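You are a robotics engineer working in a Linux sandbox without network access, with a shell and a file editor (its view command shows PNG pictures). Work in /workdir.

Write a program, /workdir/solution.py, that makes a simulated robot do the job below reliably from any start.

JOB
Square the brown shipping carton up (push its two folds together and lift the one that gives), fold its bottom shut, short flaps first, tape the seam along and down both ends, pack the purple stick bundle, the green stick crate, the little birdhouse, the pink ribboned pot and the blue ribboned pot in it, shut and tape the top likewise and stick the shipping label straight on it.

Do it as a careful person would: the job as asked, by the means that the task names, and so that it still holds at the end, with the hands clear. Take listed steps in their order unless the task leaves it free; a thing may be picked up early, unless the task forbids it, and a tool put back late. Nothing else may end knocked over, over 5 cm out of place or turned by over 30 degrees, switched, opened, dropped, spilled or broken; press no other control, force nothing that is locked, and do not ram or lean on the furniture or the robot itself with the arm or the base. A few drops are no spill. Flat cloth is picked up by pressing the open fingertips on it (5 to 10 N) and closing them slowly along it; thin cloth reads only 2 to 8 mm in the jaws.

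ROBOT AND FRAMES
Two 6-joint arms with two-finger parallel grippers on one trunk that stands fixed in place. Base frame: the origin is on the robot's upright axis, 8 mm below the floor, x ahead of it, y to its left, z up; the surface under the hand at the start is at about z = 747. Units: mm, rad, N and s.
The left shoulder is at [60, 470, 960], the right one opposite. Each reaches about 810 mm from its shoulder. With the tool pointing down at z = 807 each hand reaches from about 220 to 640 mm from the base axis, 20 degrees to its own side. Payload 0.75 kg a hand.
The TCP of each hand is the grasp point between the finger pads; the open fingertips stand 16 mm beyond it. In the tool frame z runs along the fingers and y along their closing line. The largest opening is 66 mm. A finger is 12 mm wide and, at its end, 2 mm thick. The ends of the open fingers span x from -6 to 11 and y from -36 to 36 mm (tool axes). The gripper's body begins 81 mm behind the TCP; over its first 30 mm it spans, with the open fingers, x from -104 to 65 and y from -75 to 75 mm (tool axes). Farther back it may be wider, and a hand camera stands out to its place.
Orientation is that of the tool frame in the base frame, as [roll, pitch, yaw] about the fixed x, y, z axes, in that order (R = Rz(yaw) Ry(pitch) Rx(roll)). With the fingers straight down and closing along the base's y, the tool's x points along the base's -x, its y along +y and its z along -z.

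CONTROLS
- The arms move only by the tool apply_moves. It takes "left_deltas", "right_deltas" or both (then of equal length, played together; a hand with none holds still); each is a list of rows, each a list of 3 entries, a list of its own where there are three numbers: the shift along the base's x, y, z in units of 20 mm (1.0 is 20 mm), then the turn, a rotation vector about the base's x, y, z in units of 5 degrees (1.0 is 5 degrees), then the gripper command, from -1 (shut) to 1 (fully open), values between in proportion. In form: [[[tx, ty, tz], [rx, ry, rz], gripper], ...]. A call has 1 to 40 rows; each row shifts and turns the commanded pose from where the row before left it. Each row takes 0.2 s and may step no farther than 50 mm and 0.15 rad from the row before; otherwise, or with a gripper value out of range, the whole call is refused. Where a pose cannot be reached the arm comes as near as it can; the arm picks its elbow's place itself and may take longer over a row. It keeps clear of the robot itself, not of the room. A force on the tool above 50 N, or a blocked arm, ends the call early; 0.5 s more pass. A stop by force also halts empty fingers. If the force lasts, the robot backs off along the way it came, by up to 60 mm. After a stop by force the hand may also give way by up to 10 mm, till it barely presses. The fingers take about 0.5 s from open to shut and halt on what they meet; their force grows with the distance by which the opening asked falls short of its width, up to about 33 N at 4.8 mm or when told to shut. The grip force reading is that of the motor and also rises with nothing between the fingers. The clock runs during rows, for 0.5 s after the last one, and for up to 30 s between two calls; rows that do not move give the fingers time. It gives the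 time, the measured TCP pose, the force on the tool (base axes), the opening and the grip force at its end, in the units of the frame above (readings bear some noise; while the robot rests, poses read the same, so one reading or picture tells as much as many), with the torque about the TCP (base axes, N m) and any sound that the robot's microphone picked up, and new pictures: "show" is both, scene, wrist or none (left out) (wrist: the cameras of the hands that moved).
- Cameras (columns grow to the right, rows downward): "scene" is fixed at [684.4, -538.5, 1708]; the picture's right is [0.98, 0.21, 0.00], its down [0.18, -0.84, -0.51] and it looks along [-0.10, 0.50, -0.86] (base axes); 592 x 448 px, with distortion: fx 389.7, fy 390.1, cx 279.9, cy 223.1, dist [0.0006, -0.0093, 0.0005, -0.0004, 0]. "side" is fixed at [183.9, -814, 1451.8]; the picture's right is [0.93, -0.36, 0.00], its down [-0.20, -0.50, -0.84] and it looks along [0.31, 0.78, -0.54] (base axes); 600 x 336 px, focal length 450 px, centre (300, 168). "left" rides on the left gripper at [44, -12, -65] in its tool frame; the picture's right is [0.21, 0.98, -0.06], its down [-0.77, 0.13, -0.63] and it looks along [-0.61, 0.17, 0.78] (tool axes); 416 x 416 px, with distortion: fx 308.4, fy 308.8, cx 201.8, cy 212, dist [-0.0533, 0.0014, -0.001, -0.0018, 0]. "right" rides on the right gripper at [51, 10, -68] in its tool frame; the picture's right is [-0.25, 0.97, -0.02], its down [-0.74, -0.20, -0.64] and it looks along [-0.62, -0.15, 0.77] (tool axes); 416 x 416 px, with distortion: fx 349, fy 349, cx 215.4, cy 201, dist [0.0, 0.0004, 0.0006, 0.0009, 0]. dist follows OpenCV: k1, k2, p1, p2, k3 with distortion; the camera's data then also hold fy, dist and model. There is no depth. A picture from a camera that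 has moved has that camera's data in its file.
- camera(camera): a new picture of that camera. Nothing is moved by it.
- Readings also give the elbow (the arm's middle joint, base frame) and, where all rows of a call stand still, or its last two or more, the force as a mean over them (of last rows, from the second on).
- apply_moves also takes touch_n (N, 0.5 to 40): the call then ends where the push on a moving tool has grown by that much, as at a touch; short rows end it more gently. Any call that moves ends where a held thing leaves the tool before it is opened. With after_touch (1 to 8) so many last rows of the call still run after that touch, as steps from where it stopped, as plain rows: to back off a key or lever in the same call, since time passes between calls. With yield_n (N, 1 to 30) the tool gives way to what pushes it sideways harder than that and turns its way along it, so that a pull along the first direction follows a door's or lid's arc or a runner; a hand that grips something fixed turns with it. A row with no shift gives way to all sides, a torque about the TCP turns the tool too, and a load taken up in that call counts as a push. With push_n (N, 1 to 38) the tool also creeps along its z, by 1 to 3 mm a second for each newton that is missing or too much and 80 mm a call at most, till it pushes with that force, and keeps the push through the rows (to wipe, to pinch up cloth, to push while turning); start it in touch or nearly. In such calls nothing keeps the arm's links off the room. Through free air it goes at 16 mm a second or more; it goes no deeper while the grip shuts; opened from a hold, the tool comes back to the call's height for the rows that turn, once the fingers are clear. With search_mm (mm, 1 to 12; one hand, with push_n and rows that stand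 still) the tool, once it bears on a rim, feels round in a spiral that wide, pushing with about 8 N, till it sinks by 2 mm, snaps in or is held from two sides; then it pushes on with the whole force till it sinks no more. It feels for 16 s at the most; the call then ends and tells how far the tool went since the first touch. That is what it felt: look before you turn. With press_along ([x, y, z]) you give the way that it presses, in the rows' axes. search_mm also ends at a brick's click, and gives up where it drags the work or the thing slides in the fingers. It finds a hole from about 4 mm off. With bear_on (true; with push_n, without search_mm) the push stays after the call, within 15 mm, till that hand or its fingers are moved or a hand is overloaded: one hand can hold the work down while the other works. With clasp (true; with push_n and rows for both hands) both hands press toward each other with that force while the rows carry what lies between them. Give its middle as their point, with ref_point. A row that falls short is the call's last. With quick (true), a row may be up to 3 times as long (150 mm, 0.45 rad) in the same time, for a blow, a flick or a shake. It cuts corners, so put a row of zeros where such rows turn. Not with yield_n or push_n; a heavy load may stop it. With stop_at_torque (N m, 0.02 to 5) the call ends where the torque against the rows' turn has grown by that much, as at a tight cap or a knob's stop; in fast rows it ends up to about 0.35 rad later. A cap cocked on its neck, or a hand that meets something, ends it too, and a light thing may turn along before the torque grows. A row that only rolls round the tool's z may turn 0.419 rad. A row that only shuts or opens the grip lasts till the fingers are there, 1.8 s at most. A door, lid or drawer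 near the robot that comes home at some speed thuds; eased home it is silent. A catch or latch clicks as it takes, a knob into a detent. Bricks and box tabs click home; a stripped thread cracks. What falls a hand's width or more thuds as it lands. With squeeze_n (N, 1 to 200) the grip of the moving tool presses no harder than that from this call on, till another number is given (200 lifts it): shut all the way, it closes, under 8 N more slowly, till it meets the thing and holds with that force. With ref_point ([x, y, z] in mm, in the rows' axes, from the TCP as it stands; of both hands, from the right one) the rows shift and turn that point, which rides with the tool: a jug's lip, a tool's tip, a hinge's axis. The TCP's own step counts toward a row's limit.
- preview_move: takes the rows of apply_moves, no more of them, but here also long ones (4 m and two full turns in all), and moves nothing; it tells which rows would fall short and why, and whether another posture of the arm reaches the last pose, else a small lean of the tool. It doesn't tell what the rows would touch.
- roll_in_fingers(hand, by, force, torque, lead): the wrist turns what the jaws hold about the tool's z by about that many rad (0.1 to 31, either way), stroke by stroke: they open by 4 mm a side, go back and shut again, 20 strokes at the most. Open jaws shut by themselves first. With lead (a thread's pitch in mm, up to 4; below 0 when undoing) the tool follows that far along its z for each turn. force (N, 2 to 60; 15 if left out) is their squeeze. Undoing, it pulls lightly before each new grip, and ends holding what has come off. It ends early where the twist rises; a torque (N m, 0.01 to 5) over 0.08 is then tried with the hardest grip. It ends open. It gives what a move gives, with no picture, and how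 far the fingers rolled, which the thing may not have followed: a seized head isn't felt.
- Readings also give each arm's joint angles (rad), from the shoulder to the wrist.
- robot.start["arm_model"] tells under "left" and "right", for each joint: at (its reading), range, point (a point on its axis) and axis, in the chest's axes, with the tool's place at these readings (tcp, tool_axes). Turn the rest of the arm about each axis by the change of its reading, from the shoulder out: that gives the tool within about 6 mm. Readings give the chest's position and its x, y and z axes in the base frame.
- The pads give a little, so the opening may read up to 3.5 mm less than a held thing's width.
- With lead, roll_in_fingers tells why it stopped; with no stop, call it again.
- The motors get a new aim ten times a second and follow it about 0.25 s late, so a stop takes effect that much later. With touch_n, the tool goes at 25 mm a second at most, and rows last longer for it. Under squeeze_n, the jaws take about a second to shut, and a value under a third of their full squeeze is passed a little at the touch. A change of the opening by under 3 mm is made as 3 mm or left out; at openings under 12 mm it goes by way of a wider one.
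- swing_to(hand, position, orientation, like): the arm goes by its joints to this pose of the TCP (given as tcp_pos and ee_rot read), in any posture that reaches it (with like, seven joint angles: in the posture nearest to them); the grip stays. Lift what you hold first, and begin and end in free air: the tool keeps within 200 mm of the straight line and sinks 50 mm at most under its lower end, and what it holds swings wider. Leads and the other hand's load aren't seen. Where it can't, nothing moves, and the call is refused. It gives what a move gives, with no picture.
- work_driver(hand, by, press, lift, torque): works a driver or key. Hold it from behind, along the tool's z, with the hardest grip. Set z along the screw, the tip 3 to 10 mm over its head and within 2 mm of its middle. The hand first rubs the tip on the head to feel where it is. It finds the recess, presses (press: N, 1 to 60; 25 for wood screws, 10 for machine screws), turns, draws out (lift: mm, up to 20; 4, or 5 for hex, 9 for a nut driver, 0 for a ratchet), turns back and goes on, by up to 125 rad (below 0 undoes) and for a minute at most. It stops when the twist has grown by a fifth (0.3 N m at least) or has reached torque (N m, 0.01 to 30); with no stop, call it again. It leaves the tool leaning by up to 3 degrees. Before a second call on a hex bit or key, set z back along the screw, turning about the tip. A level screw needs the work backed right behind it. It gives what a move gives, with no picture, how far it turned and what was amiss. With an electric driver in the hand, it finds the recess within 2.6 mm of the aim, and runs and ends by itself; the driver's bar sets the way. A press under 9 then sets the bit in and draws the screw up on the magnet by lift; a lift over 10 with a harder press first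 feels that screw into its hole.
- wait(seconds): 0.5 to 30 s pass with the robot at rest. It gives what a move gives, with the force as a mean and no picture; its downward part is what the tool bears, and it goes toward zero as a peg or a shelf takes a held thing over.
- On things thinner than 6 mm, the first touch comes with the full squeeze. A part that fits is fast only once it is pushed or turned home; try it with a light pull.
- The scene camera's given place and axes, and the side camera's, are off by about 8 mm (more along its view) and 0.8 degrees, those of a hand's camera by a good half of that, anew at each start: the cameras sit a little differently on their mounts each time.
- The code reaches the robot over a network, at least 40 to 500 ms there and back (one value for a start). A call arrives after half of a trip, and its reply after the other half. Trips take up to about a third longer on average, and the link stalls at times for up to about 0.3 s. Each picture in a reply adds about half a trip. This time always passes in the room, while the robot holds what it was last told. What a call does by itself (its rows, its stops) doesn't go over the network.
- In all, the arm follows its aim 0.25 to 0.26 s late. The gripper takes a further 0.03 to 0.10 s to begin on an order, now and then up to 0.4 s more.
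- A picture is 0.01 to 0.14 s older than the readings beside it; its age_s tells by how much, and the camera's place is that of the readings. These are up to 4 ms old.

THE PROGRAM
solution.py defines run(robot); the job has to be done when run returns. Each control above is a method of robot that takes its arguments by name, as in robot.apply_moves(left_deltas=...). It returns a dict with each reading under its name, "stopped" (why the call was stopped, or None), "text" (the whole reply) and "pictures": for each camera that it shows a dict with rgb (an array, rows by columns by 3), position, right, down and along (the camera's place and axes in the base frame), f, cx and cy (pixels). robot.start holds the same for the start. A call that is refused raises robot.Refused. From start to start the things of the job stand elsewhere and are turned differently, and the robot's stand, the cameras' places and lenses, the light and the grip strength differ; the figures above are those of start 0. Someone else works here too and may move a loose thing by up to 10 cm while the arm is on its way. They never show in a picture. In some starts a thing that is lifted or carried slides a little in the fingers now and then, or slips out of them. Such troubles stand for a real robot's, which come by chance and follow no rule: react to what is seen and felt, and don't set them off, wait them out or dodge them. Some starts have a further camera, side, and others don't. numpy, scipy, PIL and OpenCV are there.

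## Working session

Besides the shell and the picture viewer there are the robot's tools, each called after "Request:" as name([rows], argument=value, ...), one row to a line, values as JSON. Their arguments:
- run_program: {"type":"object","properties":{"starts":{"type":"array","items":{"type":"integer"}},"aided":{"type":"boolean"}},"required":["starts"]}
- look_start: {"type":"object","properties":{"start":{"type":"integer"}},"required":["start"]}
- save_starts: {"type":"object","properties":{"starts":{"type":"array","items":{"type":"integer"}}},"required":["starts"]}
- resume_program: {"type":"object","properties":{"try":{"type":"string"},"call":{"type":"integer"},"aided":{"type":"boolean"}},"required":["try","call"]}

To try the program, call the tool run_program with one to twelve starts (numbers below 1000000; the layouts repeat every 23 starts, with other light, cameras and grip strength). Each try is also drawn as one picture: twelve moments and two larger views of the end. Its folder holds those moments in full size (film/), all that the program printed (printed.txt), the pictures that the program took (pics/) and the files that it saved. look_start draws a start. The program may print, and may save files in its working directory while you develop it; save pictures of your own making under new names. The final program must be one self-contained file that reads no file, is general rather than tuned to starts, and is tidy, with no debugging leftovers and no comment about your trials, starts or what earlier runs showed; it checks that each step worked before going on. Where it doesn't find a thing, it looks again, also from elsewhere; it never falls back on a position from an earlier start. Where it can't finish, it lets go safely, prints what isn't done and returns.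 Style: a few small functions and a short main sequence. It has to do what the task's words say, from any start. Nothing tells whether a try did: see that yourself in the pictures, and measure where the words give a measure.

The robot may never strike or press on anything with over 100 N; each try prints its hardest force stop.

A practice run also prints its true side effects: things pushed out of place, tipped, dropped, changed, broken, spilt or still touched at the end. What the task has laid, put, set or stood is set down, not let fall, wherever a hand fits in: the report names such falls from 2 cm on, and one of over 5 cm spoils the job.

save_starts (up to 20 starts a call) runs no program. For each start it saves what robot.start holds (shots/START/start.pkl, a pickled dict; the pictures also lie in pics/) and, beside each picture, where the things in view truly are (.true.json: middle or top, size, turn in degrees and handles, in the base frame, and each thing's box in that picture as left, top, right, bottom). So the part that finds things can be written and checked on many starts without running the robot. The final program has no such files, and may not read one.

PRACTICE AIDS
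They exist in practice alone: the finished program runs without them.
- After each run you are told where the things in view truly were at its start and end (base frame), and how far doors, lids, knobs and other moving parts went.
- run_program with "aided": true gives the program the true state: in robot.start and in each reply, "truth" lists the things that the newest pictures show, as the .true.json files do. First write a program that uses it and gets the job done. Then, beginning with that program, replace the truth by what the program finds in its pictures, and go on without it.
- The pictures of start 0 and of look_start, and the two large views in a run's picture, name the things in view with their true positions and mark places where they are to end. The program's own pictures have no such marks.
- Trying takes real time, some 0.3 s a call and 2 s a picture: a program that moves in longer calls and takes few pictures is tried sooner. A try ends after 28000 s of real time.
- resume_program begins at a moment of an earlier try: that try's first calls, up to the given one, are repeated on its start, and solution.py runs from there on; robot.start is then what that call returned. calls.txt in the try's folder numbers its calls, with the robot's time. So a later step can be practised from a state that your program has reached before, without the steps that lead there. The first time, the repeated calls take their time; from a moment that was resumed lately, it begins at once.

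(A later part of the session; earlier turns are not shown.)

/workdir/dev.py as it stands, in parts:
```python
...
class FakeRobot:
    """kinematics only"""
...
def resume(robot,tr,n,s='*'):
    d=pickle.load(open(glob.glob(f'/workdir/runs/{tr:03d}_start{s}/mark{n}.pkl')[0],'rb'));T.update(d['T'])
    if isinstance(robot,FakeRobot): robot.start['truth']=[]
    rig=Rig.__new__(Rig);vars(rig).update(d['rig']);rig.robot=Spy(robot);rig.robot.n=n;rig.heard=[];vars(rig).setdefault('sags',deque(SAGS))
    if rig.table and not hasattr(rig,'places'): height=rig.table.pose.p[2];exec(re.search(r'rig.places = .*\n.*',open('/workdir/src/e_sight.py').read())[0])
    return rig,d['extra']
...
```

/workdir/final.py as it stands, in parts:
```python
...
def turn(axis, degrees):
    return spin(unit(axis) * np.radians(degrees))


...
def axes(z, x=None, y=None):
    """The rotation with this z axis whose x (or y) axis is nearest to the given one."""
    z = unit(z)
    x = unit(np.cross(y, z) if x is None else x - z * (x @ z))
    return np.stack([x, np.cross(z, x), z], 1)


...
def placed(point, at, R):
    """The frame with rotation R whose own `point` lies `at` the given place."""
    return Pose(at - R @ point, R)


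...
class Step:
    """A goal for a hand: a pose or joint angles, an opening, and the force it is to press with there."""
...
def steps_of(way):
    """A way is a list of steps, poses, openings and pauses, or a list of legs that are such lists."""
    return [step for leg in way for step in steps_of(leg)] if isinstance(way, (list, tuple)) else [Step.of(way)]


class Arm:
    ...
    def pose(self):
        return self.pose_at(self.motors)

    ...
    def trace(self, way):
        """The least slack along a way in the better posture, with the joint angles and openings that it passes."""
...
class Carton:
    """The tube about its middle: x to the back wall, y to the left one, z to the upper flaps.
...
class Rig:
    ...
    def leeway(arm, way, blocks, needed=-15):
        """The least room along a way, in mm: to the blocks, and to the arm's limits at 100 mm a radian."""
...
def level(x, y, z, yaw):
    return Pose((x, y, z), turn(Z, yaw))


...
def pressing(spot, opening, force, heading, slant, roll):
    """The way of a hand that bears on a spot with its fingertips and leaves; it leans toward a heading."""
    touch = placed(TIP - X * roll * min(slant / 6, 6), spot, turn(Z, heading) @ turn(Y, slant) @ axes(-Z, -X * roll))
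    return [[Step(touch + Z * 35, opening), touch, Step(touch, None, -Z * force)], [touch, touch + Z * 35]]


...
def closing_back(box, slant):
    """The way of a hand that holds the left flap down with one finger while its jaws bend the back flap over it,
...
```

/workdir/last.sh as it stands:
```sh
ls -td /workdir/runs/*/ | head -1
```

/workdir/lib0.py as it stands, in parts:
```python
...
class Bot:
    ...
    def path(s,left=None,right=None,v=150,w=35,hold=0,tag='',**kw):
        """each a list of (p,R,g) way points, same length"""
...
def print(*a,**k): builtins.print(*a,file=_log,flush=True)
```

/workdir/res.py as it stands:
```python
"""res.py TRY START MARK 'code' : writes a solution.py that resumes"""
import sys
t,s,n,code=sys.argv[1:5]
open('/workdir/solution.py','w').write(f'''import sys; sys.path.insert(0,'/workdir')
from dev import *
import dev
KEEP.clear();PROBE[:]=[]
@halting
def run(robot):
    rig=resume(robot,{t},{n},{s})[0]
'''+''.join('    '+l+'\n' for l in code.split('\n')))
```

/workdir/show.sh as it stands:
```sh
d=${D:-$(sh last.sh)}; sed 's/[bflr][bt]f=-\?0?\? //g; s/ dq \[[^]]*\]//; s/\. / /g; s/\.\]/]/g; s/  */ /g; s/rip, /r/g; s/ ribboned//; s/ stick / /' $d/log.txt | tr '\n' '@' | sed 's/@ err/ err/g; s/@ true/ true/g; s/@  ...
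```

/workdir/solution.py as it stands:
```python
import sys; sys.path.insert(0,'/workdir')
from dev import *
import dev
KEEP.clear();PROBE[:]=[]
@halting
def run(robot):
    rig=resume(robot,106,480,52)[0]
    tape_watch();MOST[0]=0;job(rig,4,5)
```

Request:
resume_program(try="106_start52", call=480, aided=true)

```text
start 52: the program ran to its end; ended at 1216 s after 183 calls; force stops 0; side effects: none; picture: runs/108_start52/film.png
truly, at the start (base frame, mm): brown shipping carton middle [394.0, -118.0, 735.0], turned -81.0 degrees; purple stick bundle middle [375.0, 45.0, 746.0], turned -174.0 degrees; brown shipping carton inside top [350.0, -125.0, 822.0], turned -81.0 degrees; green stick crate middle [484.0, 112.0, 750.0], turned 178.0 degrees; little birdhouse middle [602.0, 25.0, 765.0], turned -90.0 degrees; pink ribboned pot middle [617.0, 179.0, 764.0], turned 133.0 degrees; blue ribboned pot middle [606.0, -208.0, 764.0], turned -114.0 degrees; shipping label middle [651.0, -456.0, 809.0], turned -107.0 degrees; brown shipping carton back wall middle [419.0, -286.0, 745.0], turned to 178.0 degrees (shut 90.0, open 0.0); brown shipping carton back bottom flap middle [326.0, -300.0, 745.0], turned to 0.0 degrees (shut 90.0, open 0.0); brown shipping carton right wall middle [424.0, -321.0, 738.0], turned to 2.0 degrees (shut 90.0, open 0.0); brown shipping carton right bottom flap middle [335.0, -334.0, 738.0], turned to -0.0 degrees (shut 90.0, open 0.0); brown shipping carton back top flap middle [512.0, -272.0, 745.0], turned to 0.0 degrees (shut 90.0, open 0.0); brown shipping carton right top flap middle [513.0, -307.0, 738.0], turned to -0.0 degrees (shut 90.0, open 0.0); brown shipping carton front bottom flap middle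 [301.0, -132.0, 735.0], turned to 0.0 degrees (shut 90.0, open 0.0); red tape gun middle [382.0, -518.0, 763.0], turned -17.0 degrees
truly, at the end (base frame, mm): brown shipping carton middle [366.0, -113.0, 870.0], turned -37.0 degrees; purple stick bundle middle [437.0, 193.0, 746.0], turned 166.0 degrees; brown shipping carton inside top [419.0, -44.0, 915.0], turned -37.0 degrees; green stick crate middle [540.0, 202.0, 750.0], turned 90.0 degrees; little birdhouse middle [607.0, 104.0, 765.0], turned -106.0 degrees; pink ribboned pot middle [628.0, 210.0, 764.0], turned 121.0 degrees; blue ribboned pot middle [623.0, -194.0, 764.0], turned -117.0 degrees; shipping label middle [651.0, -456.0, 809.0], turned -107.0 degrees; brown shipping carton left bottom flap middle [357.0, 1.0, 917.0], turned to 90.0 degrees (shut 90.0, open 0.0); brown shipping carton front bottom flap middle [392.0, -79.0, 921.0], turned to 90.2 degrees (shut 90.0, open 0.0); brown shipping carton left wall middle [324.0, 28.0, 870.0], turned to 88.2 degrees (shut 90.0, open 0.0); brown shipping carton back bottom flap middle [449.0, -12.0, 921.0], turned to 90.3 degrees (shut 90.0, open 0.0); brown shipping carton right bottom flap middle [484.0, -92.0, 917.0], turned to 90.0 degrees (shut 90.0, open 0.0); brown shipping carton back wall middle [475.0, 22.0, 870.0], turned to 91.8 degrees (shut 90.0, open 0.0); brown shipping carton right wall middle [518.0, -119.0, 870.0], turned to 88.2 degrees (shut 90.0, open 0.0); brown shipping carton front top flap middle [366.0, -113.0, 776.0], turned to 0.3 degrees (shut 90.0, open 0.0)
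truly, parts that move: brown shipping carton back wall turns from 90 (shut) to 0 (open) degrees: 178 at the start, 88.5 to 178 on the way, 91.8 at the end; brown shipping carton back bottom flap turns from 90 (shut) to 0 (open) degrees: 0 at the start, -4 to 90.3 on the way, 90.3 at the end; brown shipping carton right wall turns from 90 (shut) to 0 (open) degrees: 2 at the start, 2 to 89.2 on the way, 88.2 at the end; brown shipping carton right bottom flap turns from 90 (shut) to 0 (open) degrees: -0 at the start, -0.1 to 103.1 on the way, 90 at the end; brown shipping carton back top flap turns from 90 (shut) to 0 (open) degrees: 0 at the start, -2 to 0.7 on the way, -0.3 at the end; brown shipping carton right top flap turns from 90 (shut) to 0 (open) degrees: -0 at the start, -0 to -0 on the way, -0 at the end; brown shipping carton front bottom flap turns from 90 (shut) to 0 (open) degrees: 0 at the start, 0 to 90.3 on the way, 90.2 at the end; brown shipping carton left wall turns from 90 (shut) to 0 (open) degrees: 2 at the start, 2 to 91.5 on the way, 88.2 at the end
```

```bash
cd /workdir && sh show.sh | cut -c1-220
```

```text
487 near 0.92
 pinch 2.2 2.4
500 box [381 -36 872] moved [1 -8] -1 shear 0 [-1 55 -1 95] 0.97 2 true lbf=51 rbf=99 lsr=7 bw=91 walls off [1 -4 -1] [-1 0 -1] [0 -3 -1] [0 -2 -1]
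!! STOP call 506 stopped in row 25 (left hand): the held thing left the tool; the commanded pose is now the measured one
!! STOP call 516 stopped in row 1 (left hand): the held thing left the tool; the commanded pose is now the measured one
539 box [411 -47 872] moved [30 -11] 13 shear 0 [90 90 90 90] 0.99 2 true lsr=7 bw=92 walls off [2 1 -1] [-1 4 -1] [0 2 -1] [1 3 -1]
542 saw tape gun [381 -535 765] -2 0.92 err [0 3]
 lag [1.2 0.3 0.4]
545 grip tape gun right 21.8
 gun True centre [0 1 -1] dip -2 swing -0
 w 555 roller [-4 -185 30] gun [0 1 -1] dip -2 sw -0 box [-89 0 1] -45.0 90 True left [-2 104 15] F [-1 -6 35] [2 0 -12] ff [0 0 -24] [0 0 0]
 w 557 roller [-3 -174 -39] gun [0 1 -1] dip -3 sw -0 box [-89 0 1] -45.0 90 True left [-2 104 15] F [0 -5 34] [1 -1 3] ff [0 0 -24] [0 0 0]
 w 559 roller [-4 -151 -41] gun [-1 0 0] dip -3 sw -0 box [-89 0 1] -45.0 90 True left [-2 104 15] F [0 -6 34] [12 -9 -12] ff [0 0 -24] [0 0 0]
 w 561 roller [-3 -126 -40] gun [-1 1 -1] dip -2 sw 0 box [-88 9 1] -44.0 90 True left [-2 104 15] F [-2 0 29] [12 -11 -12] ff [0 -6 -24] [0 6 0]
 w 563 roller [0 -125 -4] gun [0 2 -1] dip -3 sw 1 box [-88 9 1] -44.0 90 True left [-2 104 15] F [-2 0 30] [1 -4 -15] ff [0 -6 -24] [0 6 2]
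 roller [0 -125 -4]
 w 565 roller [-5 -188 27] gun [-1 1 -1] dip -3 sw 1 box [-88 9 1] -44.0 90 True left [-2 104 15] F [1 1 30] [-12 9 -3] ff [0 0 -24] [0 0 0]
 w 567 roller [-5 -173 -40] gun [0 2 -1] dip -3 sw 1 box [-88 9 1] -44.0 90 True left [-2 104 15] F [2 0 31] [1 -2 2] ff [0 0 -24] [0 0 0]
 w 569 roller [-4 -149 -41] gun [-1 1 0] dip -3 sw 1 box [-88 9 1] -44.0 90 True left [-2 104 15] F [1 0 30] [13 -8 -12] ff [0 0 -24] [0 0 0]
 w 571 roller [-5 -122 -40] gun [-2 1 -1] dip -3 sw 1 box [-88 12 1] -44.0 90 True left [0 104 15] F [1 3 30] [12 -12 -11] ff [0 -9 -24] [0 9 0]
 w 573 roller [-3 -116 1] gun [-3 1 -1] dip -3 sw 1 box [-87 17 1] -43.0 90 True left [0 104 15] F [1 1 29] [2 -6 -13] ff [0 -9 -24] [0 9 3]
 roller [-3 -116 1]
 w 575 roller [-4 -188 27] gun [-1 2 -1] dip -2 sw 2 box [-87 17 1] -43.0 90 True left [-3 104 15] F [2 -1 29] [-12 9 -4] ff [0 0 -24] [0 0 0]
 w 577 roller [-5 -174 -41] gun [-1 2 -1] dip -3 sw 2 box [-87 17 1] -43.0 90 True left [-3 104 15] F [3 -1 29] [2 -1 2] ff [0 0 -24] [0 0 0] ~ snap
 w 579 roller [-5 -150 -42] gun [-2 1 -1] dip -3 sw 1 box [-87 17 1] -43.0 90 True left [-3 104 15] F [2 -1 28] [12 -8 -12] ff [0 0 -24] [0 0 0] ~ rip
 w 581 roller [-6 -110 -37] gun [-1 1 -1] dip -3 sw 1 box [-87 22 1] -43.0 90 True left [1 103 15] F [1 7 30] [13 -10 -12] ff [0 -12 -24] [0 12 0]
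 w 583 roller [-2 -97 12] gun [-1 1 -1] dip -3 sw 2 box [-87 28 1] -43.0 90 True left [1 103 15] F [0 8 29] [0 -1 -13] ff [0 -12 -24] [0 12 4]
 roller [-2 -97 12]
 w 585 roller [-5 -96 28] gun [-2 0 -1] dip -3 sw 1 box [-87 28 1] -43.0 90 True left [-1 104 15] F [2 1 30] [13 -8 -10] ff [0 0 -24] [0 0 2]
 w 587 roller [-4 -70 29] gun [-2 1 -1] dip -3 sw 1 box [-87 28 1] -43.0 90 True left [-2 104 15] F [1 4 28] [13 -7 -8] ff [0 -1 -24] [0 1 1] ~ snap, rip
 w 589 roller [-5 -68 13] gun [0 1 -1] dip -2 sw 0 box [-87 28 1] -43.0 90 True left [-2 104 15] F [1 3 28] [0 -2 7] ff [0 -1 -24] [0 1 -6] ~ rip
 w 591 roller [-8 -44 11] gun [-3 0 -2] dip -3 sw -1 box [-86 28 1] -43.0 90 True left [-3 105 15] F [-2 -4 33] [1 -1 -5] ff [0 -2 -24] [0 2 -7]
 roller [-8 -44 11] ~ rrip
 w 593 roller [-8 21 10] gun [-3 0 -1] dip -2 sw -1 box [-86 28 1] -43.0 90 True left [-3 105 15] F [-2 -4 34] [-11 -2 0] ff [0 -2 -24] [0 2 -7]
 roller [-8 21 10] ~ rrrip
 w 604 roller [-5 77 11] gun [-3 1 -1] dip -2 sw -1 box [-86 28 1] -43.0 90 True left [66 47 18] F [2 -8 25] [-9 -6 3] ff [0 -2 -20] [0 2 -7] ~ rrip
 w 606 roller [-4 122 10] gun [-4 3 -1] dip -3 sw 0 box [-86 28 1] -43.0 90 True left [66 47 18] F [2 -8 25] [-10 -10 3] ff [0 -2 -20] [0 2 -6]
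 w 608 roller [-5 140 9] gun [-4 4 -1] dip -2 sw -0 box [-86 28 1] -43.0 90 True left [66 47 18] F [2 -7 25] [-11 -10 -3] ff [0 -2 -20] [0 2 0]
 w 610 roller [-7 155 6] gun [-5 4 0] dip -3 sw -0 box [-86 28 1] -43.0 90 True left [66 47 18] F [1 -8 26] [-11 -12 -2] ff [0 -2 -20] [0 2 0]
 roller [-7 155 6] ~ rip
 w 612 roller [-4 158 -12] gun [-3 3 0] dip -2 sw -1 box [-85 20 1] -41.0 90 True left [66 47 17] F [1 -6 23] [1 2 2] ff [0 0 -20] [0 0 -1]
 w 614 roller [-3 126 -16] gun [-3 3 0] dip -2 sw -1 box [-78 -19 1] -37.0 90 True left [64 49 17] F [3 -13 25] [12 15 -10] ff [0 6 -20] [0 -6 -1]
 roller [-3 126 -16]
 w 616 roller [-3 126 -19] gun [-3 2 -1] dip -3 sw -1 box [-78 -19 1] -37.0 90 True left [64 49 17] F [2 -14 26] [2 5 2] ff [0 6 -20] [0 -6 -1]
 w 618 roller [-3 125 -24] gun [-3 2 0] dip -3 sw -1 box [-78 -19 1] -37.0 90 True left [64 49 17] F [1 -14 26] [1 4 2] ff [0 6 -20] [0 -6 -1]
 w 620 roller [-3 125 -28] gun [-3 3 0] dip -2 sw -2 box [-78 -19 1] -37.0 90 True left [64 49 17] F [3 -14 26] [2 5 2] ff [0 6 -20] [0 -6 -1]
 w 622 roller [-3 125 -33] gun [-4 3 -1] dip -3 sw -1 box [-78 -19 1] -37.0 90 True left [64 49 17] F [2 -13 26] [1 3 3] ff [0 6 -20] [0 -6 -1]
 end [1 125 -33]
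 w 624 roller [-5 153 -31] gun [-4 3 -1] dip -3 sw -1 box [-78 -19 1] -37.0 90 True left [65 49 17] F [2 -11 25] [0 1 -12] ff [0 0 -20] [0 0 0]
 w 626 roller [-4 155 24] gun [2 2 0] dip -2 sw -1 box [-78 -19 1] -37.0 90 True left [65 49 17] F [2 -10 24] [13 11 -7] ff [0 0 -20] [0 0 0]
 w 628 roller [-4 161 81] gun [2 3 -1] dip -2 sw -1 box [-78 -19 1] -37.0 90 True left [65 49 17] F [1 -10 25] [2 3 -12] ff [0 0 -20] [0 0 0]
 gun True centre [2 3 -1] dip -2 swing -1 ~ snap
back [0 0] -10
644 saw tape gun [389 -519 765] -28 0.91 err [1 3]
662 box [423 -47 872] moved [12 0] 8 shear 0 [89 90 87 90] 0.96 4 true lsr=7 bw=92 walls off [2 -1 -1] [-2 2 -1] [0 0 -1] [0 1 -1]
tints [78 84 71 19 2 0 0]
TROUBLE the tape does not cover the seam and both ends ['seal11', 'tape_seam107', 'expect_tape47', 'expect23']
== mark 663 trouble
HALT Halt() [16, 8, 121, 60, 137]
```

```bash
cd /workdir && sed -n '/^def joint_torque/,$p' src/a_arm.py; grep -n -E '^(STIFF|FRICTION|GAIN|DRAG|SPRING|[A-Z_, ]+ = )' src/a_arm.py | cut -c1-200; sed -n 15,25p src/f_carry.py
```

```text
def joint_torque(q, load, force, at):
    """N m on each joint from the arm's weight with a load (kg, place), and from a force at a point of the tool."""
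    tool, elbow = forward(q)
    wrist = tool.p - tool.R[:, 2] * HAND
    across, along = spin(Z * q[0])[:, 1], unit(wrist - elbow)
    points = np.array([Z * 0, Z * 0, elbow, wrist, wrist, wrist])
    hinges = np.array([Z, across, across, along, spin(along * q[3]) @ across, tool.R[:, 2]])
    masses = [(0.8, elbow * 0.7, 2), (0.74, elbow + (wrist - elbow) * 0.63, 3), (0.67, tool((-10, 0, -110)), 6),
              (load[0], tool(load[1]), 6)]
    levers = sum(kg * (place - points) * (np.arange(6) < carriers)[:, None] for kg, place, carriers in masses)
    weight = 9.81e-3 * (levers[:, 0] * hinges[:, 1] - levers[:, 1] * hinges[:, 0])
    return weight, 1e-3 * (np.cross(hinges, tool(at) - points) @ force)


class Step:
    """A goal for a hand: a pose or joint angles, an opening, and the force it is to press with there."""

    def __init__(self, to=None, grip=None, force=(0, 0, 0)):
        self.to, self.grip, self.force = to, grip, np.array(force, float)

    @classmethod
    def of(cls, goal):
        return goal if isinstance(goal, cls) else cls(grip=goal) if goal is None or np.isscalar(goal) else cls(goal)


def steps_of(way):
    """A way is a list of steps, poses, openings and pauses, or a list of legs that are such lists."""
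    return [step for leg in way for step in steps_of(leg)] if isinstance(way, (list, tuple)) else [Step.of(way)]


class Arm:
    """One arm: its calibration, its aim, and the lead that its soft joints need."""

    def __init__(self, name, reply):
        self.name, self.side = name, 1 if name == "left" else -1
        self.signs = vec(-self.side, 1, 1, -self.side, 1, -self.side)
        self.mount = vec(60, 470 * self.side, 960)
        self.base, self.offsets = Pose(self.mount), np.zeros(6)
        self.unload()
        self.read(reply)
        self.grip, self.camera = self.width, Camera(self, reply["pictures"][name])
        self.restart()

    def unload(self):
        self.held, self.hold, self.load, self.contact, self.cargo = None, None, NO_LOAD, TIP, TIP

    def read(self, reply):
        self.motors = np.array(reply[self.name + "_joint angles"])[[0, 1, 3, 4, 5, 6]] * self.signs
        self.told = Pose(reply[self.name + "_tcp_pos"],
                         Rotation.from_euler("xyz", reply[self.name + "_ee_rot"]).as_matrix())
        self.width = reply[self.name + "_grip_width"]

    def restart(self):
        """Takes the measured pose as the aim, as the robot does after a stop."""
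        self.aim, self.sure = self.motors.copy(), False
        sag = 0.85 * JOINT_SAG * joint_torque(self.motors, NO_LOAD, Z * 0, TIP)[0]
        self.command = forward(self.motors - sag)[0] + self.mount
        self.drag, self.trim, self.force = np.zeros(6), np.zeros(6), np.zeros(3)

    @property
    def row(self):
        return self.aim, self.grip, self.force

    @property
    def idle_grip(self):
        return 0 if self.held else OPEN

    def pose_at(self, motors):
        return self.base @ forward(motors + self.offsets)[0]

    @property
    def pose(self):
        return self.pose_at(self.motors)

    @property
    def goal(self):
        return self.pose_at(self.aim)

    def postures(self, pose):
        return [q - self.offsets for q in inverse(self.base.inv @ pose)]

    def solve(self, pose, near):
        q = self.postures(pose)[int(near[4] + self.offsets[4] < 0)]
        return q + 2 * np.pi * np.round((near - q) / (2 * np.pi))

    def trace(self, way):
        """The least slack along a way in the better posture, with the joint angles and openings that it passes."""
        steps, opening = [], self.grip
        for step in steps_of(way):
            opening = opening if step.grip is None else step.grip
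            steps.append((steps[-1][0] if step.to is None else step.to, opening))
        options = []
        for first in self.postures(steps[0][0]):
            rows, least = [(first, steps[0][1])], min(slack(first), 2.5 * abs(first[4]) - 0.1)
            for (a, _), (b, opening) in zip(steps, steps[1:]):
                count = int(np.linalg.norm(a.R - b.R) / 0.3 + np.linalg.norm(a.p - b.p) / 25) + 1
                for part in np.arange(1, count + 1) / count if least > -0.5 else ():
                    q = self.solve(a.toward(b, part), rows[-1][0])
                    least = min(least, slack(q), 2.5 * q[4] * np.sign(first[4]) - 0.1, 0.5 - abs(q[3] - rows[-1][0][3]) / 4)
                    rows.append((q, opening))
            options.append((min(least, 0.3) - 0.01 * abs(first[3]), rows))
        return max(options, key=lambda option: option[0])

    def body(self, q, opening):
        """Points on the forearm, the hand and what it holds."""
        tool, elbow = forward(q + self.offsets)
        forearm = Pose(elbow, spin(Z * q[0]) @ spin(Y * (q[1] + q[2])))
        held = self.width if opening == 0 == self.grip else 0
        points = [forearm(FOREARM_POINTS), tool(hand_points(round(max(opening, held)))), tool(self.cargo)]
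        return self.base(np.vstack(points))

    def seconds(self, row, step, speed, rate):
        q, grip, force = row
        if step.to is None:
            return 0
        a, b = self.pose_at(q), step.to if isinstance(step.to, Pose) else self.pose_at(step.to)
        angle = np.linalg.norm(rotvec(b.R @ a.R.T) if isinstance(step.to, Pose) else step.to - q)
        return max(np.linalg.norm(b.p - a.p) / speed, np.degrees(angle) / rate, np.linalg.norm(step.force - force) / 20)

    def leg(self, row, step, count):
        """So many rows of (joint angles, opening, force) from this row to the step; poses in a straight line."""
        q, grip, force = row
        if step.to is None:
            return [(q, grip if step.grip is None else step.grip, force)] * count
        start, rows = self.pose_at(q), []
        for part in np.arange(1, count + 1) / count:
            if isinstance(step.to, Pose):
                q = self.solve(start.toward(step.to, part), q)
                if joint_margin(q) < -0.03 or q[2] < JOINT_MIN[2] + 0.02:
                    raise Trouble(f"the {self.name} arm cannot reach {np.round(step.to.p)}")
            else:
                q = row[0] + (step.to - row[0]) * part
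            opening = grip if step.grip is None else grip + (step.grip - grip) * part
            rows.append((q, opening, force + (step.force - force) * part))
        return rows

    def correct(self):
        """A joint that fell short gets more lead; one that went too far is led the other way."""
        miss = self.aim - self.motors
        way = np.sign(miss) * (np.abs(miss) > 0.0015)
        self.trim = np.clip(self.trim + miss * (way * self.drag > 0.7), -0.03, 0.03)
        self.drag = np.where(way, way, self.drag)

    def rows_to(self, q, grip, force):
        """The shift and turn of the command that bring the motors to q, against friction and gravity."""
        step = q - self.aim
        self.drag += (np.sign(step) - self.drag) * (1 - np.exp(-np.abs(step) / 0.005))
        self.trim *= np.exp(-np.abs(step).max() / 0.5)
        torque, push = joint_torque(q, self.load, force, self.contact)
        friction = JOINT_FRICTION + np.radians(0.08) * abs(torque[1]) * vec(0, 1, 0, 0, 0, 0)
        lead = self.drag * friction - JOINT_SAG * torque + push / JOINT_STIFFNESS + self.trim
        command = forward(np.clip(q + lead, JOINT_MIN + 0.02, JOINT_MAX - 0.02))[0] + self.mount
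        shift, twist = command.p - self.command.p, rotvec(command.R @ self.command.R.T)
        part = 1 / max(1, np.linalg.norm(shift) / 49, np.linalg.norm(twist) / 0.148)
        self.aim, self.command, self.grip, self.force = q, self.command.toward(command, part), grip, force
        return [(shift * part / 20).tolist(), (np.degrees(twist) * part / 5).tolist(),
                float(np.clip(2 * grip / OPEN - 1, -1, 1))]
14:X, Y, Z = np.eye(3)
94:UPPER_ARM, FOREARM, HAND, ELBOW_CRANK, REACH = 305.9, 300.0, 199.7, 0.1974, 598
95:JOINT_MIN = vec(-3.054, -1.815, 0.21, -3.054, -1.832, -3.054)
96:JOINT_MAX = vec(3.054, 1.221, 3.106, 3.054, 2.199, 3.054)
97:JOINT_FRICTION = np.radians([0.24, 0.7, 0.55, 0.28, 0.33, 0.3])
98:JOINT_SAG = np.radians([0, 0.22, 0.1, 0.9, 0.4, 0])
99:JOINT_STIFFNESS = vec(150, 270, 270, 95, 95, 20)
100:OPEN, ROW_SECONDS = 66.0, 0.2
101:TIP, NO_LOAD = vec(0, 0, 16), (0.0, (0, 0, 0))
109:    R = forearm @ spin(Z * q[3]) @ spin(Y * q[4]) @ spin(Z * q[5])
120:    M = (spin(Z * waist) @ spin(Y * (lift + bend))).T @ pose.R
def pad(side, opening=OPEN):
    """The end of one finger's pad, in the tool frame."""
    return TIP + Y * side * opening / 2


def pressing(spot, opening, force, heading, slant, roll):
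    """The way of a hand that bears on a spot with its fingertips and leaves; it leans toward a heading."""
    touch = placed(TIP - X * roll * min(slant / 6, 6), spot, turn(Z, heading) @ turn(Y, slant) @ axes(-Z, -X * roll))
    return [[Step(touch + Z * 35, opening), touch, Step(touch, None, -Z * force)], [touch, touch + Z * 35]]
```

```bash
cd /workdir && python3 res.py 108 52 663 "left,right=rig.arms
park(rig,left,right)
def tell(tag):
    rig.robot.camera(camera='scene');B=rig.carton.pose.inv;c=T['carton']
    log(tag,ints(B(right.pose(TIP))),'box',ints(B(c['centre']+T['gauge']['g'])),c.get('yaw'),'left',ints(B(left.pose.p)-Z*LID),'F',*[ints(B.R@rig.robot.last[a.name+'_contact_force']) for a in rig.arms])
for force,slant in ((0,0),(20,55),(20,15),(32,55)):
    box=rig.carton
    if force:
        way=rig.choose(left,(pressing(box.pose((0,0,LID)),OPEN,force,box.pose.yaw+h,slant,r) for h in (90,60,30) for r in (1,-1)),('carton','other arm'))
        rig.travel({left:way});rig.go(left,way[0],speed=60)
    ways=[[Step(placed(TIP,box.pose((0,y,LID+z)),box.pose.R@turn(X,35)@axes(-Z,y=X*r)),0) for y,z in ((-160,40),(-160,-25),(-140,-25),(-128,-25),(-120,-25),(-112,-25),(-104,-25),(-96,-25))[:8 if force else 6]] for r in (1,-1)]
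    w=rig.choose(right,ways,('carton','other arm'));rig.travel({right:w})
    for s in w[1:]:
        rig.go(right,s,speed=25);tell((force,slant))
    rig.go(right,w[1],w[0]);tell('after')
    if force: rig.go(left,way[1])
    park(rig,left,right);see_shut(rig,[right])"
```

```text
(no output)
```

Request:
resume_program(try="108_start52", call=663, aided=true)

```text
start 52: the program ran to its end; ended at 1227 s after 3 calls; force stops 0; side effects: none; picture: runs/109_start52/film.png
truly, at the start (base frame, mm): brown shipping carton middle [394.0, -118.0, 735.0], turned -81.0 degrees; purple stick bundle middle [375.0, 45.0, 746.0], turned -174.0 degrees; brown shipping carton inside top [350.0, -125.0, 822.0], turned -81.0 degrees; green stick crate middle [484.0, 112.0, 750.0], turned 178.0 degrees; little birdhouse middle [602.0, 25.0, 765.0], turned -90.0 degrees; pink ribboned pot middle [617.0, 179.0, 764.0], turned 133.0 degrees; blue ribboned pot middle [606.0, -208.0, 764.0], turned -114.0 degrees; shipping label middle [651.0, -456.0, 809.0], turned -107.0 degrees; brown shipping carton back wall middle [419.0, -286.0, 745.0], turned to 178.0 degrees (shut 90.0, open 0.0); brown shipping carton back bottom flap middle [326.0, -300.0, 745.0], turned to 0.0 degrees (shut 90.0, open 0.0); brown shipping carton right wall middle [424.0, -321.0, 738.0], turned to 2.0 degrees (shut 90.0, open 0.0); brown shipping carton right bottom flap middle [335.0, -334.0, 738.0], turned to -0.0 degrees (shut 90.0, open 0.0); brown shipping carton back top flap middle [512.0, -272.0, 745.0], turned to 0.0 degrees (shut 90.0, open 0.0); brown shipping carton right top flap middle [513.0, -307.0, 738.0], turned to -0.0 degrees (shut 90.0, open 0.0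); brown shipping carton front bottom flap middle [301.0, -132.0, 735.0], turned to 0.0 degrees (shut 90.0, open 0.0); red tape gun middle [382.0, -518.0, 763.0], turned -17.0 degrees
truly, at the end (base frame, mm): brown shipping carton middle [327.0, -83.0, 870.0], turned -43.0 degrees; purple stick bundle middle [437.0, 193.0, 746.0], turned 166.0 degrees; brown shipping carton inside top [386.0, -20.0, 915.0], turned -43.0 degrees; green stick crate middle [540.0, 202.0, 750.0], turned 90.0 degrees; little birdhouse middle [607.0, 104.0, 765.0], turned -106.0 degrees; pink ribboned pot middle [628.0, 210.0, 764.0], turned 121.0 degrees; blue ribboned pot middle [623.0, -194.0, 764.0], turned -117.0 degrees; shipping label middle [651.0, -456.0, 809.0], turned -107.0 degrees; red tape gun middle [385.0, -520.0, 763.0], turned -28.0 degrees; brown shipping carton front bottom flap middle [356.0, -52.0, 921.0], turned to 90.2 degrees (shut 90.0, open 0.0); brown shipping carton right bottom flap middle [446.0, -75.0, 917.0], turned to 90.0 degrees (shut 90.0, open 0.0); brown shipping carton left wall middle [299.0, 62.0, 870.0], turned to 88.2 degrees (shut 90.0, open 0.0); brown shipping carton right wall middle [477.0, -105.0, 870.0], turned to 88.2 degrees (shut 90.0, open 0.0); brown shipping carton left bottom flap middle [329.0, 31.0, 917.0], turned to 90.0 degrees (shut 90.0, open 0.0)
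truly, parts that move: brown shipping carton back wall turns from 90 (shut) to 0 (open) degrees: 178 at the start, 88.5 to 178 on the way, 91.8 at the end; brown shipping carton back bottom flap turns from 90 (shut) to 0 (open) degrees: 0 at the start, -1.3 to 90.3 on the way, 90.3 at the end; brown shipping carton right wall turns from 90 (shut) to 0 (open) degrees: 2 at the start, 2 to 89.2 on the way, 88.2 at the end; brown shipping carton right bottom flap turns from 90 (shut) to 0 (open) degrees: -0 at the start, -0.1 to 103.1 on the way, 90 at the end; brown shipping carton back top flap turns from 90 (shut) to 0 (open) degrees: 0 at the start, -2 to 0.7 on the way, 0.1 at the end; brown shipping carton right top flap turns from 90 (shut) to 0 (open) degrees: -0 at the start, -0 to -0 on the way, -0 at the end; brown shipping carton front bottom flap turns from 90 (shut) to 0 (open) degrees: 0 at the start, 0 to 90.3 on the way, 90.2 at the end; brown shipping carton left bottom flap turns from 90 (shut) to 0 (open) degrees: 0 at the start, -0.6 to 96.7 on the way, 90 at the end
```

```bash
cd /workdir && sh show.sh | cut -c1-160
```

```text
HALT Trouble('the right arm has no room for its work') [16, 19, 125]
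```

```bash
cd /workdir && sed -i 's/box.pose.R@turn(X,35)@axes(-Z,y=X\*r))/box.pose.R@turn(X,25)@turn(Z,r)@axes(-Z,y=X))/; s/\]\] for r in (1,-1)\]/]] for r in range(0,360,45)]/; s/^    park(rig,left,right)$/    park(rig,left,right);see_shut(rig,rig.arms)/' solution.py && sed -n 112,135p src/c_rig.py
```

```text
            return 100 * least - 100
        return min(100 * least, clearance(np.vstack([arm.body(*row) for row in rows]), blocks))

    def choose(self, arm, ways, without=(), enough=15, least=-8):
        """The first of the ways with enough leeway, else the one with the most."""
        blocks, best = self.blocks(arm, without), None
        for way in ways:
            leeway = self.leeway(arm, way, blocks, least)
            if leeway > least:
                least, best = leeway, way
            if leeway >= enough:
                break
        if best is None:
            raise Trouble(f"the {arm.name} arm has no room for its work")
        return best

    def route(self, arm, goal, opening):
        """Postures that lead the arm through free air to a goal."""
        blocks, chance = self.blocks(arm), np.random.default_rng(0)
        parts = np.linspace(0, 1, 8 + int(2 * stride(arm.aim, goal)))[:, None]
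        bulges = np.hstack([np.interp(parts, (0, 0.1, 0.5, 0.9, 1), row) for row in np.eye(5)[1:4]])
        line = arm.aim + (goal - arm.aim) * np.interp(parts, (0, 0.1, 0.9, 1), (0, 0.04, 0.96, 1))
        best, detour, route = -np.inf, np.zeros((3, 6)), line
        for trial in range(150):
```

Request:
resume_program(try="108_start52", call=663, aided=true)

```text
start 52: the program ran to its end; ended at 1268 s after 27 calls; force stops 0; side effects: none; picture: runs/110_start52/film.png
truly, at the start (base frame, mm): brown shipping carton middle [394.0, -118.0, 735.0], turned -81.0 degrees; purple stick bundle middle [375.0, 45.0, 746.0], turned -174.0 degrees; brown shipping carton inside top [350.0, -125.0, 822.0], turned -81.0 degrees; green stick crate middle [484.0, 112.0, 750.0], turned 178.0 degrees; little birdhouse middle [602.0, 25.0, 765.0], turned -90.0 degrees; pink ribboned pot middle [617.0, 179.0, 764.0], turned 133.0 degrees; blue ribboned pot middle [606.0, -208.0, 764.0], turned -114.0 degrees; shipping label middle [651.0, -456.0, 809.0], turned -107.0 degrees; brown shipping carton back wall middle [419.0, -286.0, 745.0], turned to 178.0 degrees (shut 90.0, open 0.0); brown shipping carton back bottom flap middle [326.0, -300.0, 745.0], turned to 0.0 degrees (shut 90.0, open 0.0); brown shipping carton right wall middle [424.0, -321.0, 738.0], turned to 2.0 degrees (shut 90.0, open 0.0); brown shipping carton right bottom flap middle [335.0, -334.0, 738.0], turned to -0.0 degrees (shut 90.0, open 0.0); brown shipping carton back top flap middle [512.0, -272.0, 745.0], turned to 0.0 degrees (shut 90.0, open 0.0); brown shipping carton right top flap middle [513.0, -307.0, 738.0], turned to -0.0 degrees (shut 90.0, open 0.0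); brown shipping carton front bottom flap middle [301.0, -132.0, 735.0], turned to 0.0 degrees (shut 90.0, open 0.0); red tape gun middle [382.0, -518.0, 763.0], turned -17.0 degrees
truly, at the end (base frame, mm): brown shipping carton middle [327.0, -83.0, 870.0], turned -43.0 degrees; purple stick bundle middle [437.0, 193.0, 746.0], turned 166.0 degrees; brown shipping carton inside top [386.0, -20.0, 915.0], turned -43.0 degrees; green stick crate middle [540.0, 202.0, 750.0], turned 90.0 degrees; little birdhouse middle [607.0, 104.0, 765.0], turned -106.0 degrees; pink ribboned pot middle [628.0, 210.0, 764.0], turned 121.0 degrees; blue ribboned pot middle [623.0, -194.0, 764.0], turned -117.0 degrees; shipping label middle [651.0, -456.0, 809.0], turned -107.0 degrees; brown shipping carton left bottom flap middle [329.0, 31.0, 917.0], turned to 90.0 degrees (shut 90.0, open 0.0); brown shipping carton back bottom flap middle [419.0, 8.0, 921.0], turned to 90.3 degrees (shut 90.0, open 0.0); brown shipping carton left wall middle [299.0, 62.0, 870.0], turned to 88.2 degrees (shut 90.0, open 0.0); brown shipping carton right bottom flap middle [446.0, -75.0, 917.0], turned to 90.0 degrees (shut 90.0, open 0.0); brown shipping carton back wall middle [449.0, 40.0, 870.0], turned to 91.8 degrees (shut 90.0, open 0.0); brown shipping carton front bottom flap middle [356.0, -52.0, 921.0], turned to 90.2 degrees (shut 90.0, open 0.0); brown shipping carton right wall middle [477.0, -105.0, 870.0], turned to 88.2 degrees (shut 90.0, open 0.0); brown shipping carton left top flap middle [299.0, 61.0, 780.0], turned to 0.0 degrees (shut 90.0, open 0.0)
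truly, parts that move: brown shipping carton back wall turns from 90 (shut) to 0 (open) degrees: 178 at the start, 91.8 to 178 on the way, 91.8 at the end; brown shipping carton back bottom flap turns from 90 (shut) to 0 (open) degrees: 0 at the start, 0 to 90.3 on the way, 90.3 at the end; brown shipping carton right wall turns from 90 (shut) to 0 (open) degrees: 2 at the start, 2 to 88.2 on the way, 88.2 at the end; brown shipping carton right bottom flap turns from 90 (shut) to 0 (open) degrees: -0 at the start, -0 to 90 on the way, 90 at the end; brown shipping carton back top flap turns from 90 (shut) to 0 (open) degrees: 0 at the start, 0 to 0.1 on the way, 0.1 at the end; brown shipping carton right top flap turns from 90 (shut) to 0 (open) degrees: -0 at the start, -0 to -0 on the way, -0 at the end; brown shipping carton front bottom flap turns from 90 (shut) to 0 (open) degrees: 0 at the start, 0 to 90.2 on the way, 90.2 at the end; brown shipping carton left bottom flap turns from 90 (shut) to 0 (open) degrees: 90 at the start, 90 to 90 on the way, 90 at the end
```

```bash
cd /workdir && sh show.sh | cut -c1-160
```

```text
690 box [390 -23 872] moved [-33 24] -6 shear 0 [88 90 90 90] 0.98 4 true lsr=7 bw=92 walls off [2 -2 -1] [-2 2 -1] [0 1 -1] [0 0 -1]
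HALT Trouble('the right arm has no room for its work') [16, 19, 125]
```

```bash
cd /workdir && sed -n 18,19p solution.py; cat > an35.py <<'E'
from dev import *
rig=resume(FakeRobot(6),108,663,52)[0];right=rig.right;box=rig.carton
for r in range(0,360,45):
    w=[Step(placed(TIP,box.pose((0,y,LID+z)),box.pose.R@turn(X,25)@turn(Z,r)@axes(-Z,y=X)),0) for y,z in ((-160,40),(-160,-25),(-112,-25))]
    print(r,right.trace(w)[0],{k:int(rig.leeway(right,w,b)) for k,b in rig.room.items()})
E
python3 an35.py | cut -c1-300 | head -4
```

```text
        ways=[[Step(placed(TIP,box.pose((0,y,LID+z)),box.pose.R@turn(X,25)@turn(Z,r)@axes(-Z,y=X)),0) for y,z in ((-160,40),(-160,-25),(-140,-25),(-128,-25),(-120,-25),(-112,-25),(-104,-25),(-96,-25))[:8 if force else 6]] for r in range(0,360,45)]
        w=rig.choose(right,ways,('carton','other arm'));rig.travel({right:w})Traceback (most recent call last):
  File "/workdir/an35.py", line 5, in <module>
    print(r,right.trace(w)[0],{k:int(rig.leeway(right,w,b)) for k,b in rig.room.items()})
                                 ~~~^^^^^^^^^^^^^^^^^^^^^^^
OverflowError: cannot convert float infinity to integer
```

```bash
cd /workdir && sed -i 's/box.pose.R@turn(X,25)@/box.pose.R@turn(Y,-40)@turn(X,25)@/' solution.py
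```

```text
(no output)
```

Request:
resume_program(try="108_start52", call=663, aided=true)

```text
start 52: the program ran to its end; ended at 1517 s after 166 calls; force stops 0; side effects: none; picture: runs/111_start52/film.png
truly, at the start (base frame, mm): brown shipping carton middle [394.0, -118.0, 735.0], turned -81.0 degrees; purple stick bundle middle [375.0, 45.0, 746.0], turned -174.0 degrees; brown shipping carton inside top [350.0, -125.0, 822.0], turned -81.0 degrees; green stick crate middle [484.0, 112.0, 750.0], turned 178.0 degrees; little birdhouse middle [602.0, 25.0, 765.0], turned -90.0 degrees; pink ribboned pot middle [617.0, 179.0, 764.0], turned 133.0 degrees; blue ribboned pot middle [606.0, -208.0, 764.0], turned -114.0 degrees; shipping label middle [651.0, -456.0, 809.0], turned -107.0 degrees; brown shipping carton back wall middle [419.0, -286.0, 745.0], turned to 178.0 degrees (shut 90.0, open 0.0); brown shipping carton back bottom flap middle [326.0, -300.0, 745.0], turned to 0.0 degrees (shut 90.0, open 0.0); brown shipping carton right wall middle [424.0, -321.0, 738.0], turned to 2.0 degrees (shut 90.0, open 0.0); brown shipping carton right bottom flap middle [335.0, -334.0, 738.0], turned to -0.0 degrees (shut 90.0, open 0.0); brown shipping carton back top flap middle [512.0, -272.0, 745.0], turned to 0.0 degrees (shut 90.0, open 0.0); brown shipping carton right top flap middle [513.0, -307.0, 738.0], turned to -0.0 degrees (shut 90.0, open 0.0); brown shipping carton front bottom flap middle [301.0, -132.0, 735.0], turned to 0.0 degrees (shut 90.0, open 0.0); red tape gun middle [382.0, -518.0, 763.0], turned -17.0 degrees
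truly, at the end (base frame, mm): brown shipping carton middle [275.0, -37.0, 870.0], turned -41.0 degrees; purple stick bundle middle [437.0, 193.0, 746.0], turned 166.0 degrees; brown shipping carton inside top [332.0, 29.0, 915.0], turned -41.0 degrees; green stick crate middle [540.0, 202.0, 750.0], turned 90.0 degrees; little birdhouse middle [607.0, 104.0, 765.0], turned -106.0 degrees; pink ribboned pot middle [628.0, 210.0, 764.0], turned 121.0 degrees; blue ribboned pot middle [623.0, -194.0, 764.0], turned -117.0 degrees; shipping label middle [651.0, -456.0, 809.0], turned -107.0 degrees; brown shipping carton front bottom flap middle [304.0, -4.0, 921.0], turned to 90.3 degrees (shut 90.0, open 0.0); brown shipping carton right bottom flap middle [394.0, -23.0, 917.0], turned to 90.0 degrees (shut 90.0, open 0.0); brown shipping carton right wall middle [426.0, -52.0, 870.0], turned to 88.2 degrees (shut 90.0, open 0.0); brown shipping carton back bottom flap middle [365.0, 59.0, 921.0], turned to 90.3 degrees (shut 90.0, open 0.0); brown shipping carton left bottom flap middle [274.0, 78.0, 917.0], turned to 90.0 degrees (shut 90.0, open 0.0); brown shipping carton front top flap middle [276.0, -36.0, 776.0], turned to 0.5 degrees (shut 90.0, open 0.0); brown shipping carton right top flap middle [426.0, -53.0, 780.0], turned to -0.0 degrees (shut 90.0, open 0.0); brown shipping carton back wall middle [393.0, 91.0, 870.0], turned to 91.8 degrees (shut 90.0, open 0.0)
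truly, parts that move: brown shipping carton back wall turns from 90 (shut) to 0 (open) degrees: 178 at the start, 91.8 to 178 on the way, 91.8 at the end; brown shipping carton back bottom flap turns from 90 (shut) to 0 (open) degrees: 0 at the start, 0 to 90.3 on the way, 90.3 at the end; brown shipping carton right wall turns from 90 (shut) to 0 (open) degrees: 2 at the start, 2 to 88.2 on the way, 88.2 at the end; brown shipping carton right bottom flap turns from 90 (shut) to 0 (open) degrees: -0 at the start, -0 to 90 on the way, 90 at the end; brown shipping carton back top flap turns from 90 (shut) to 0 (open) degrees: 0 at the start, -0.3 to 0.1 on the way, -0.3 at the end; brown shipping carton right top flap turns from 90 (shut) to 0 (open) degrees: -0 at the start, -0 to -0 on the way, -0 at the end; brown shipping carton front bottom flap turns from 90 (shut) to 0 (open) degrees: 0 at the start, 0 to 90.3 on the way, 90.3 at the end; brown shipping carton left bottom flap turns from 90 (shut) to 0 (open) degrees: 90 at the start, 90 to 90 on the way, 90 at the end
```

```bash
cd /workdir && sh show.sh | cut -c1-160
```

```text
688 box [390 -24 872] moved [-33 23] -6 shear 0 [87 90 89 90] 0.98 4 true lsr=7 bw=92 walls off [2 -2 -1] [-2 1 -1] [0 0 -1] [0 -1 -1]
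(0, 0) [-1 -160 28] box [-86 3 1] -43.0 left [109 126 142] F [1 -4 5] [2 -1 5]
(0, 0) [0 -137 30] box [-86 3 1] -43.0 left [109 126 142] F [1 -3 4] [14 -8 -4]
(0, 0) [1 -127 29] box [-87 8 1] -43.0 left [109 126 142] F [1 -3 5] [14 -6 -4]
(0, 0) [1 -120 27] box [-86 14 1] -43.0 left [109 126 142] F [1 -2 5] [14 -5 -4]
(0, 0) [0 -111 27] box [-86 23 1] -43.0 left [109 126 142] F [1 -2 4] [15 -6 -4]
after [-1 -162 93] box [-86 23 1] -43.0 left [109 126 142] F [0 -3 5] [1 0 -6]
714 box [376 -8 872] moved [-15 17] 0 shear 0 [90 90 87 90] 0.98 2 true lsr=7 bw=92 walls off [2 0 -1] [-1 3 -1] [1 1 -1] [1 1 -1]
(20, 55) [1 -158 27] box [-88 2 1] -43.0 left [-3 13 12] F [-4 -8 20] [2 -1 4]
(20, 55) [0 -139 28] box [-88 2 1] -43.0 left [-3 13 12] F [-4 -8 20] [15 -6 -4]
(20, 55) [0 -132 28] box [-88 2 1] -43.0 left [-3 13 12] F [-5 -10 20] [14 -9 -4]
(20, 55) [1 -127 28] box [-88 8 1] -43.0 left [-3 13 12] F [-4 -9 20] [15 -9 -5]
(20, 55) [0 -118 29] box [-87 18 1] -42.0 left [-3 13 12] F [-5 -9 20] [15 -9 -4]
(20, 55) [1 -109 28] box [-87 25 1] -42.0 left [-3 13 12] F [-3 -8 20] [15 -8 -4]
(20, 55) [1 -108 29] box [-87 26 1] -42.0 left [-3 14 11] F [-3 -7 20] [14 -11 -4]
after [-1 -160 95] box [-87 26 1] -42.0 left [-3 14 11] F [-4 -7 20] [1 0 -7]
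750 box [358 9 872] moved [-17 16] 1 shear 0 [88 90 87 90] 0.98 2 true lsr=7 bw=92 walls off [3 -2 -1] [-1 2 -1] [1 1 -1] [0 0 -1]
(20, 15) [3 -159 28] box [-88 2 1] -42.0 left [0 1 16] F [-1 -8 26] [1 -1 5]
(20, 15) [2 -140 29] box [-88 2 1] -42.0 left [0 1 16] F [-1 -7 25] [15 -5 -4]
(20, 15) [1 -132 28] box [-88 2 1] -42.0 left [0 1 16] F [-1 -6 25] [14 -8 -4]
(20, 15) [1 -132 28] box [-88 3 1] -42.0 left [0 2 17] F [-2 -6 26] [15 -11 -4]
(20, 15) [0 -131 29] box [-87 4 1] -42.0 left [-1 3 17] F [-1 -5 28] [14 -13 -3]
(20, 15) [1 -131 29] box [-88 4 1] -42.0 left [-1 4 17] F [-1 -5 30] [15 -17 -4]
(20, 15) [1 -129 28] box [-89 6 1] -42.0 left [-2 5 16] F [-2 -4 30] [12 -19 -3]
after [1 -163 94] box [-89 6 1] -42.0 left [-2 5 16] F [-2 -6 28] [0 -1 -6]
786 box [356 9 872] moved [-3 1] 0 shear 0 [90 90 86 90] 0.98 2 true lsr=7 bw=92 walls off [2 1 -1] [-2 3 -1] [0 2 -1] [0 1 -1]
(32, 55) [0 -158 27] box [-88 1 1] -42.0 left [-1 14 12] F [-1 -5 29] [2 -2 5]
(32, 55) [0 -139 27] box [-88 1 1] -42.0 left [-1 14 12] F [0 -5 30] [15 -7 -4]
(32, 55) [-1 -133 27] box [-88 1 1] -42.0 left [-1 14 12] F [-1 -5 30] [14 -8 -5]
(32, 55) [0 -130 27] box [-88 5 1] -42.0 left [-1 14 12] F [-1 -5 29] [14 -9 -3]
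(32, 55) [0 -123 27] box [-88 11 1] -41.0 left [-1 14 12] F [-1 -4 30] [15 -10 -5]
(32, 55) [0 -115 28] box [-87 19 1] -41.0 left [-1 14 12] F [0 -4 29] [15 -11 -4]
(32, 55) [0 -107 28] box [-88 27 1] -41.0 left [-1 14 12] F [-1 -4 28] [15 -9 -4]
after [0 -160 94] box [-88 27 1] -41.0 left [-1 14 11] F [0 -4 30] [0 0 -7]
829 box [337 26 872] moved [-19 16] 1 shear 0 [88 90 86 90] 0.97 2 true lsr=7 bw=92 walls off [3 -1 -1] [-2 3 -1] [1 1 -1] [0 0 -1]
```

```bash
cd /workdir && sed -i 's/for force,slant in .*/for force,slant,roll in ((20,28,1),(20,28,-1),(20,36,1),(20,36,-1),(20,44,1),(20,44,-1)):/; s/for r in (1,-1)),(.carton/for r in (roll,)),('"'"'carton/; s/(-140,-25),(-128,-25),(-120,-25),(-112,-25),(-104,-25),(-96,-25)/(-140,-25),(-108,-25)/; s/tell((force,slant))/tell((force,slant,roll))/; s/;tell(.after.)//' solution.py; python3 - <<'E'
import sys; sys.path.insert(0,'/workdir')
from dev import *
box=Carton(level(400,-35,872,47))
s=steps_of(closing_back(box,58))[-1];print((box.pose.inv@s.to).R, (box.pose.inv@s.to).p)
s=pressing(box.pose((0,0,LID)),OPEN,20,47+90,58,-1)[0][1];print((box.pose.inv@s).R)
E
```

```text
[[ 0.   1.   0. ]
 [ 0.5 -0.  -0.8]
 [-0.8  0.  -0.5]] [-0.3 72.4 65.8]
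[[ 0.   1.  -0. ]
 [ 0.5 -0.  -0.8]
 [-0.8  0.  -0.5]]
```

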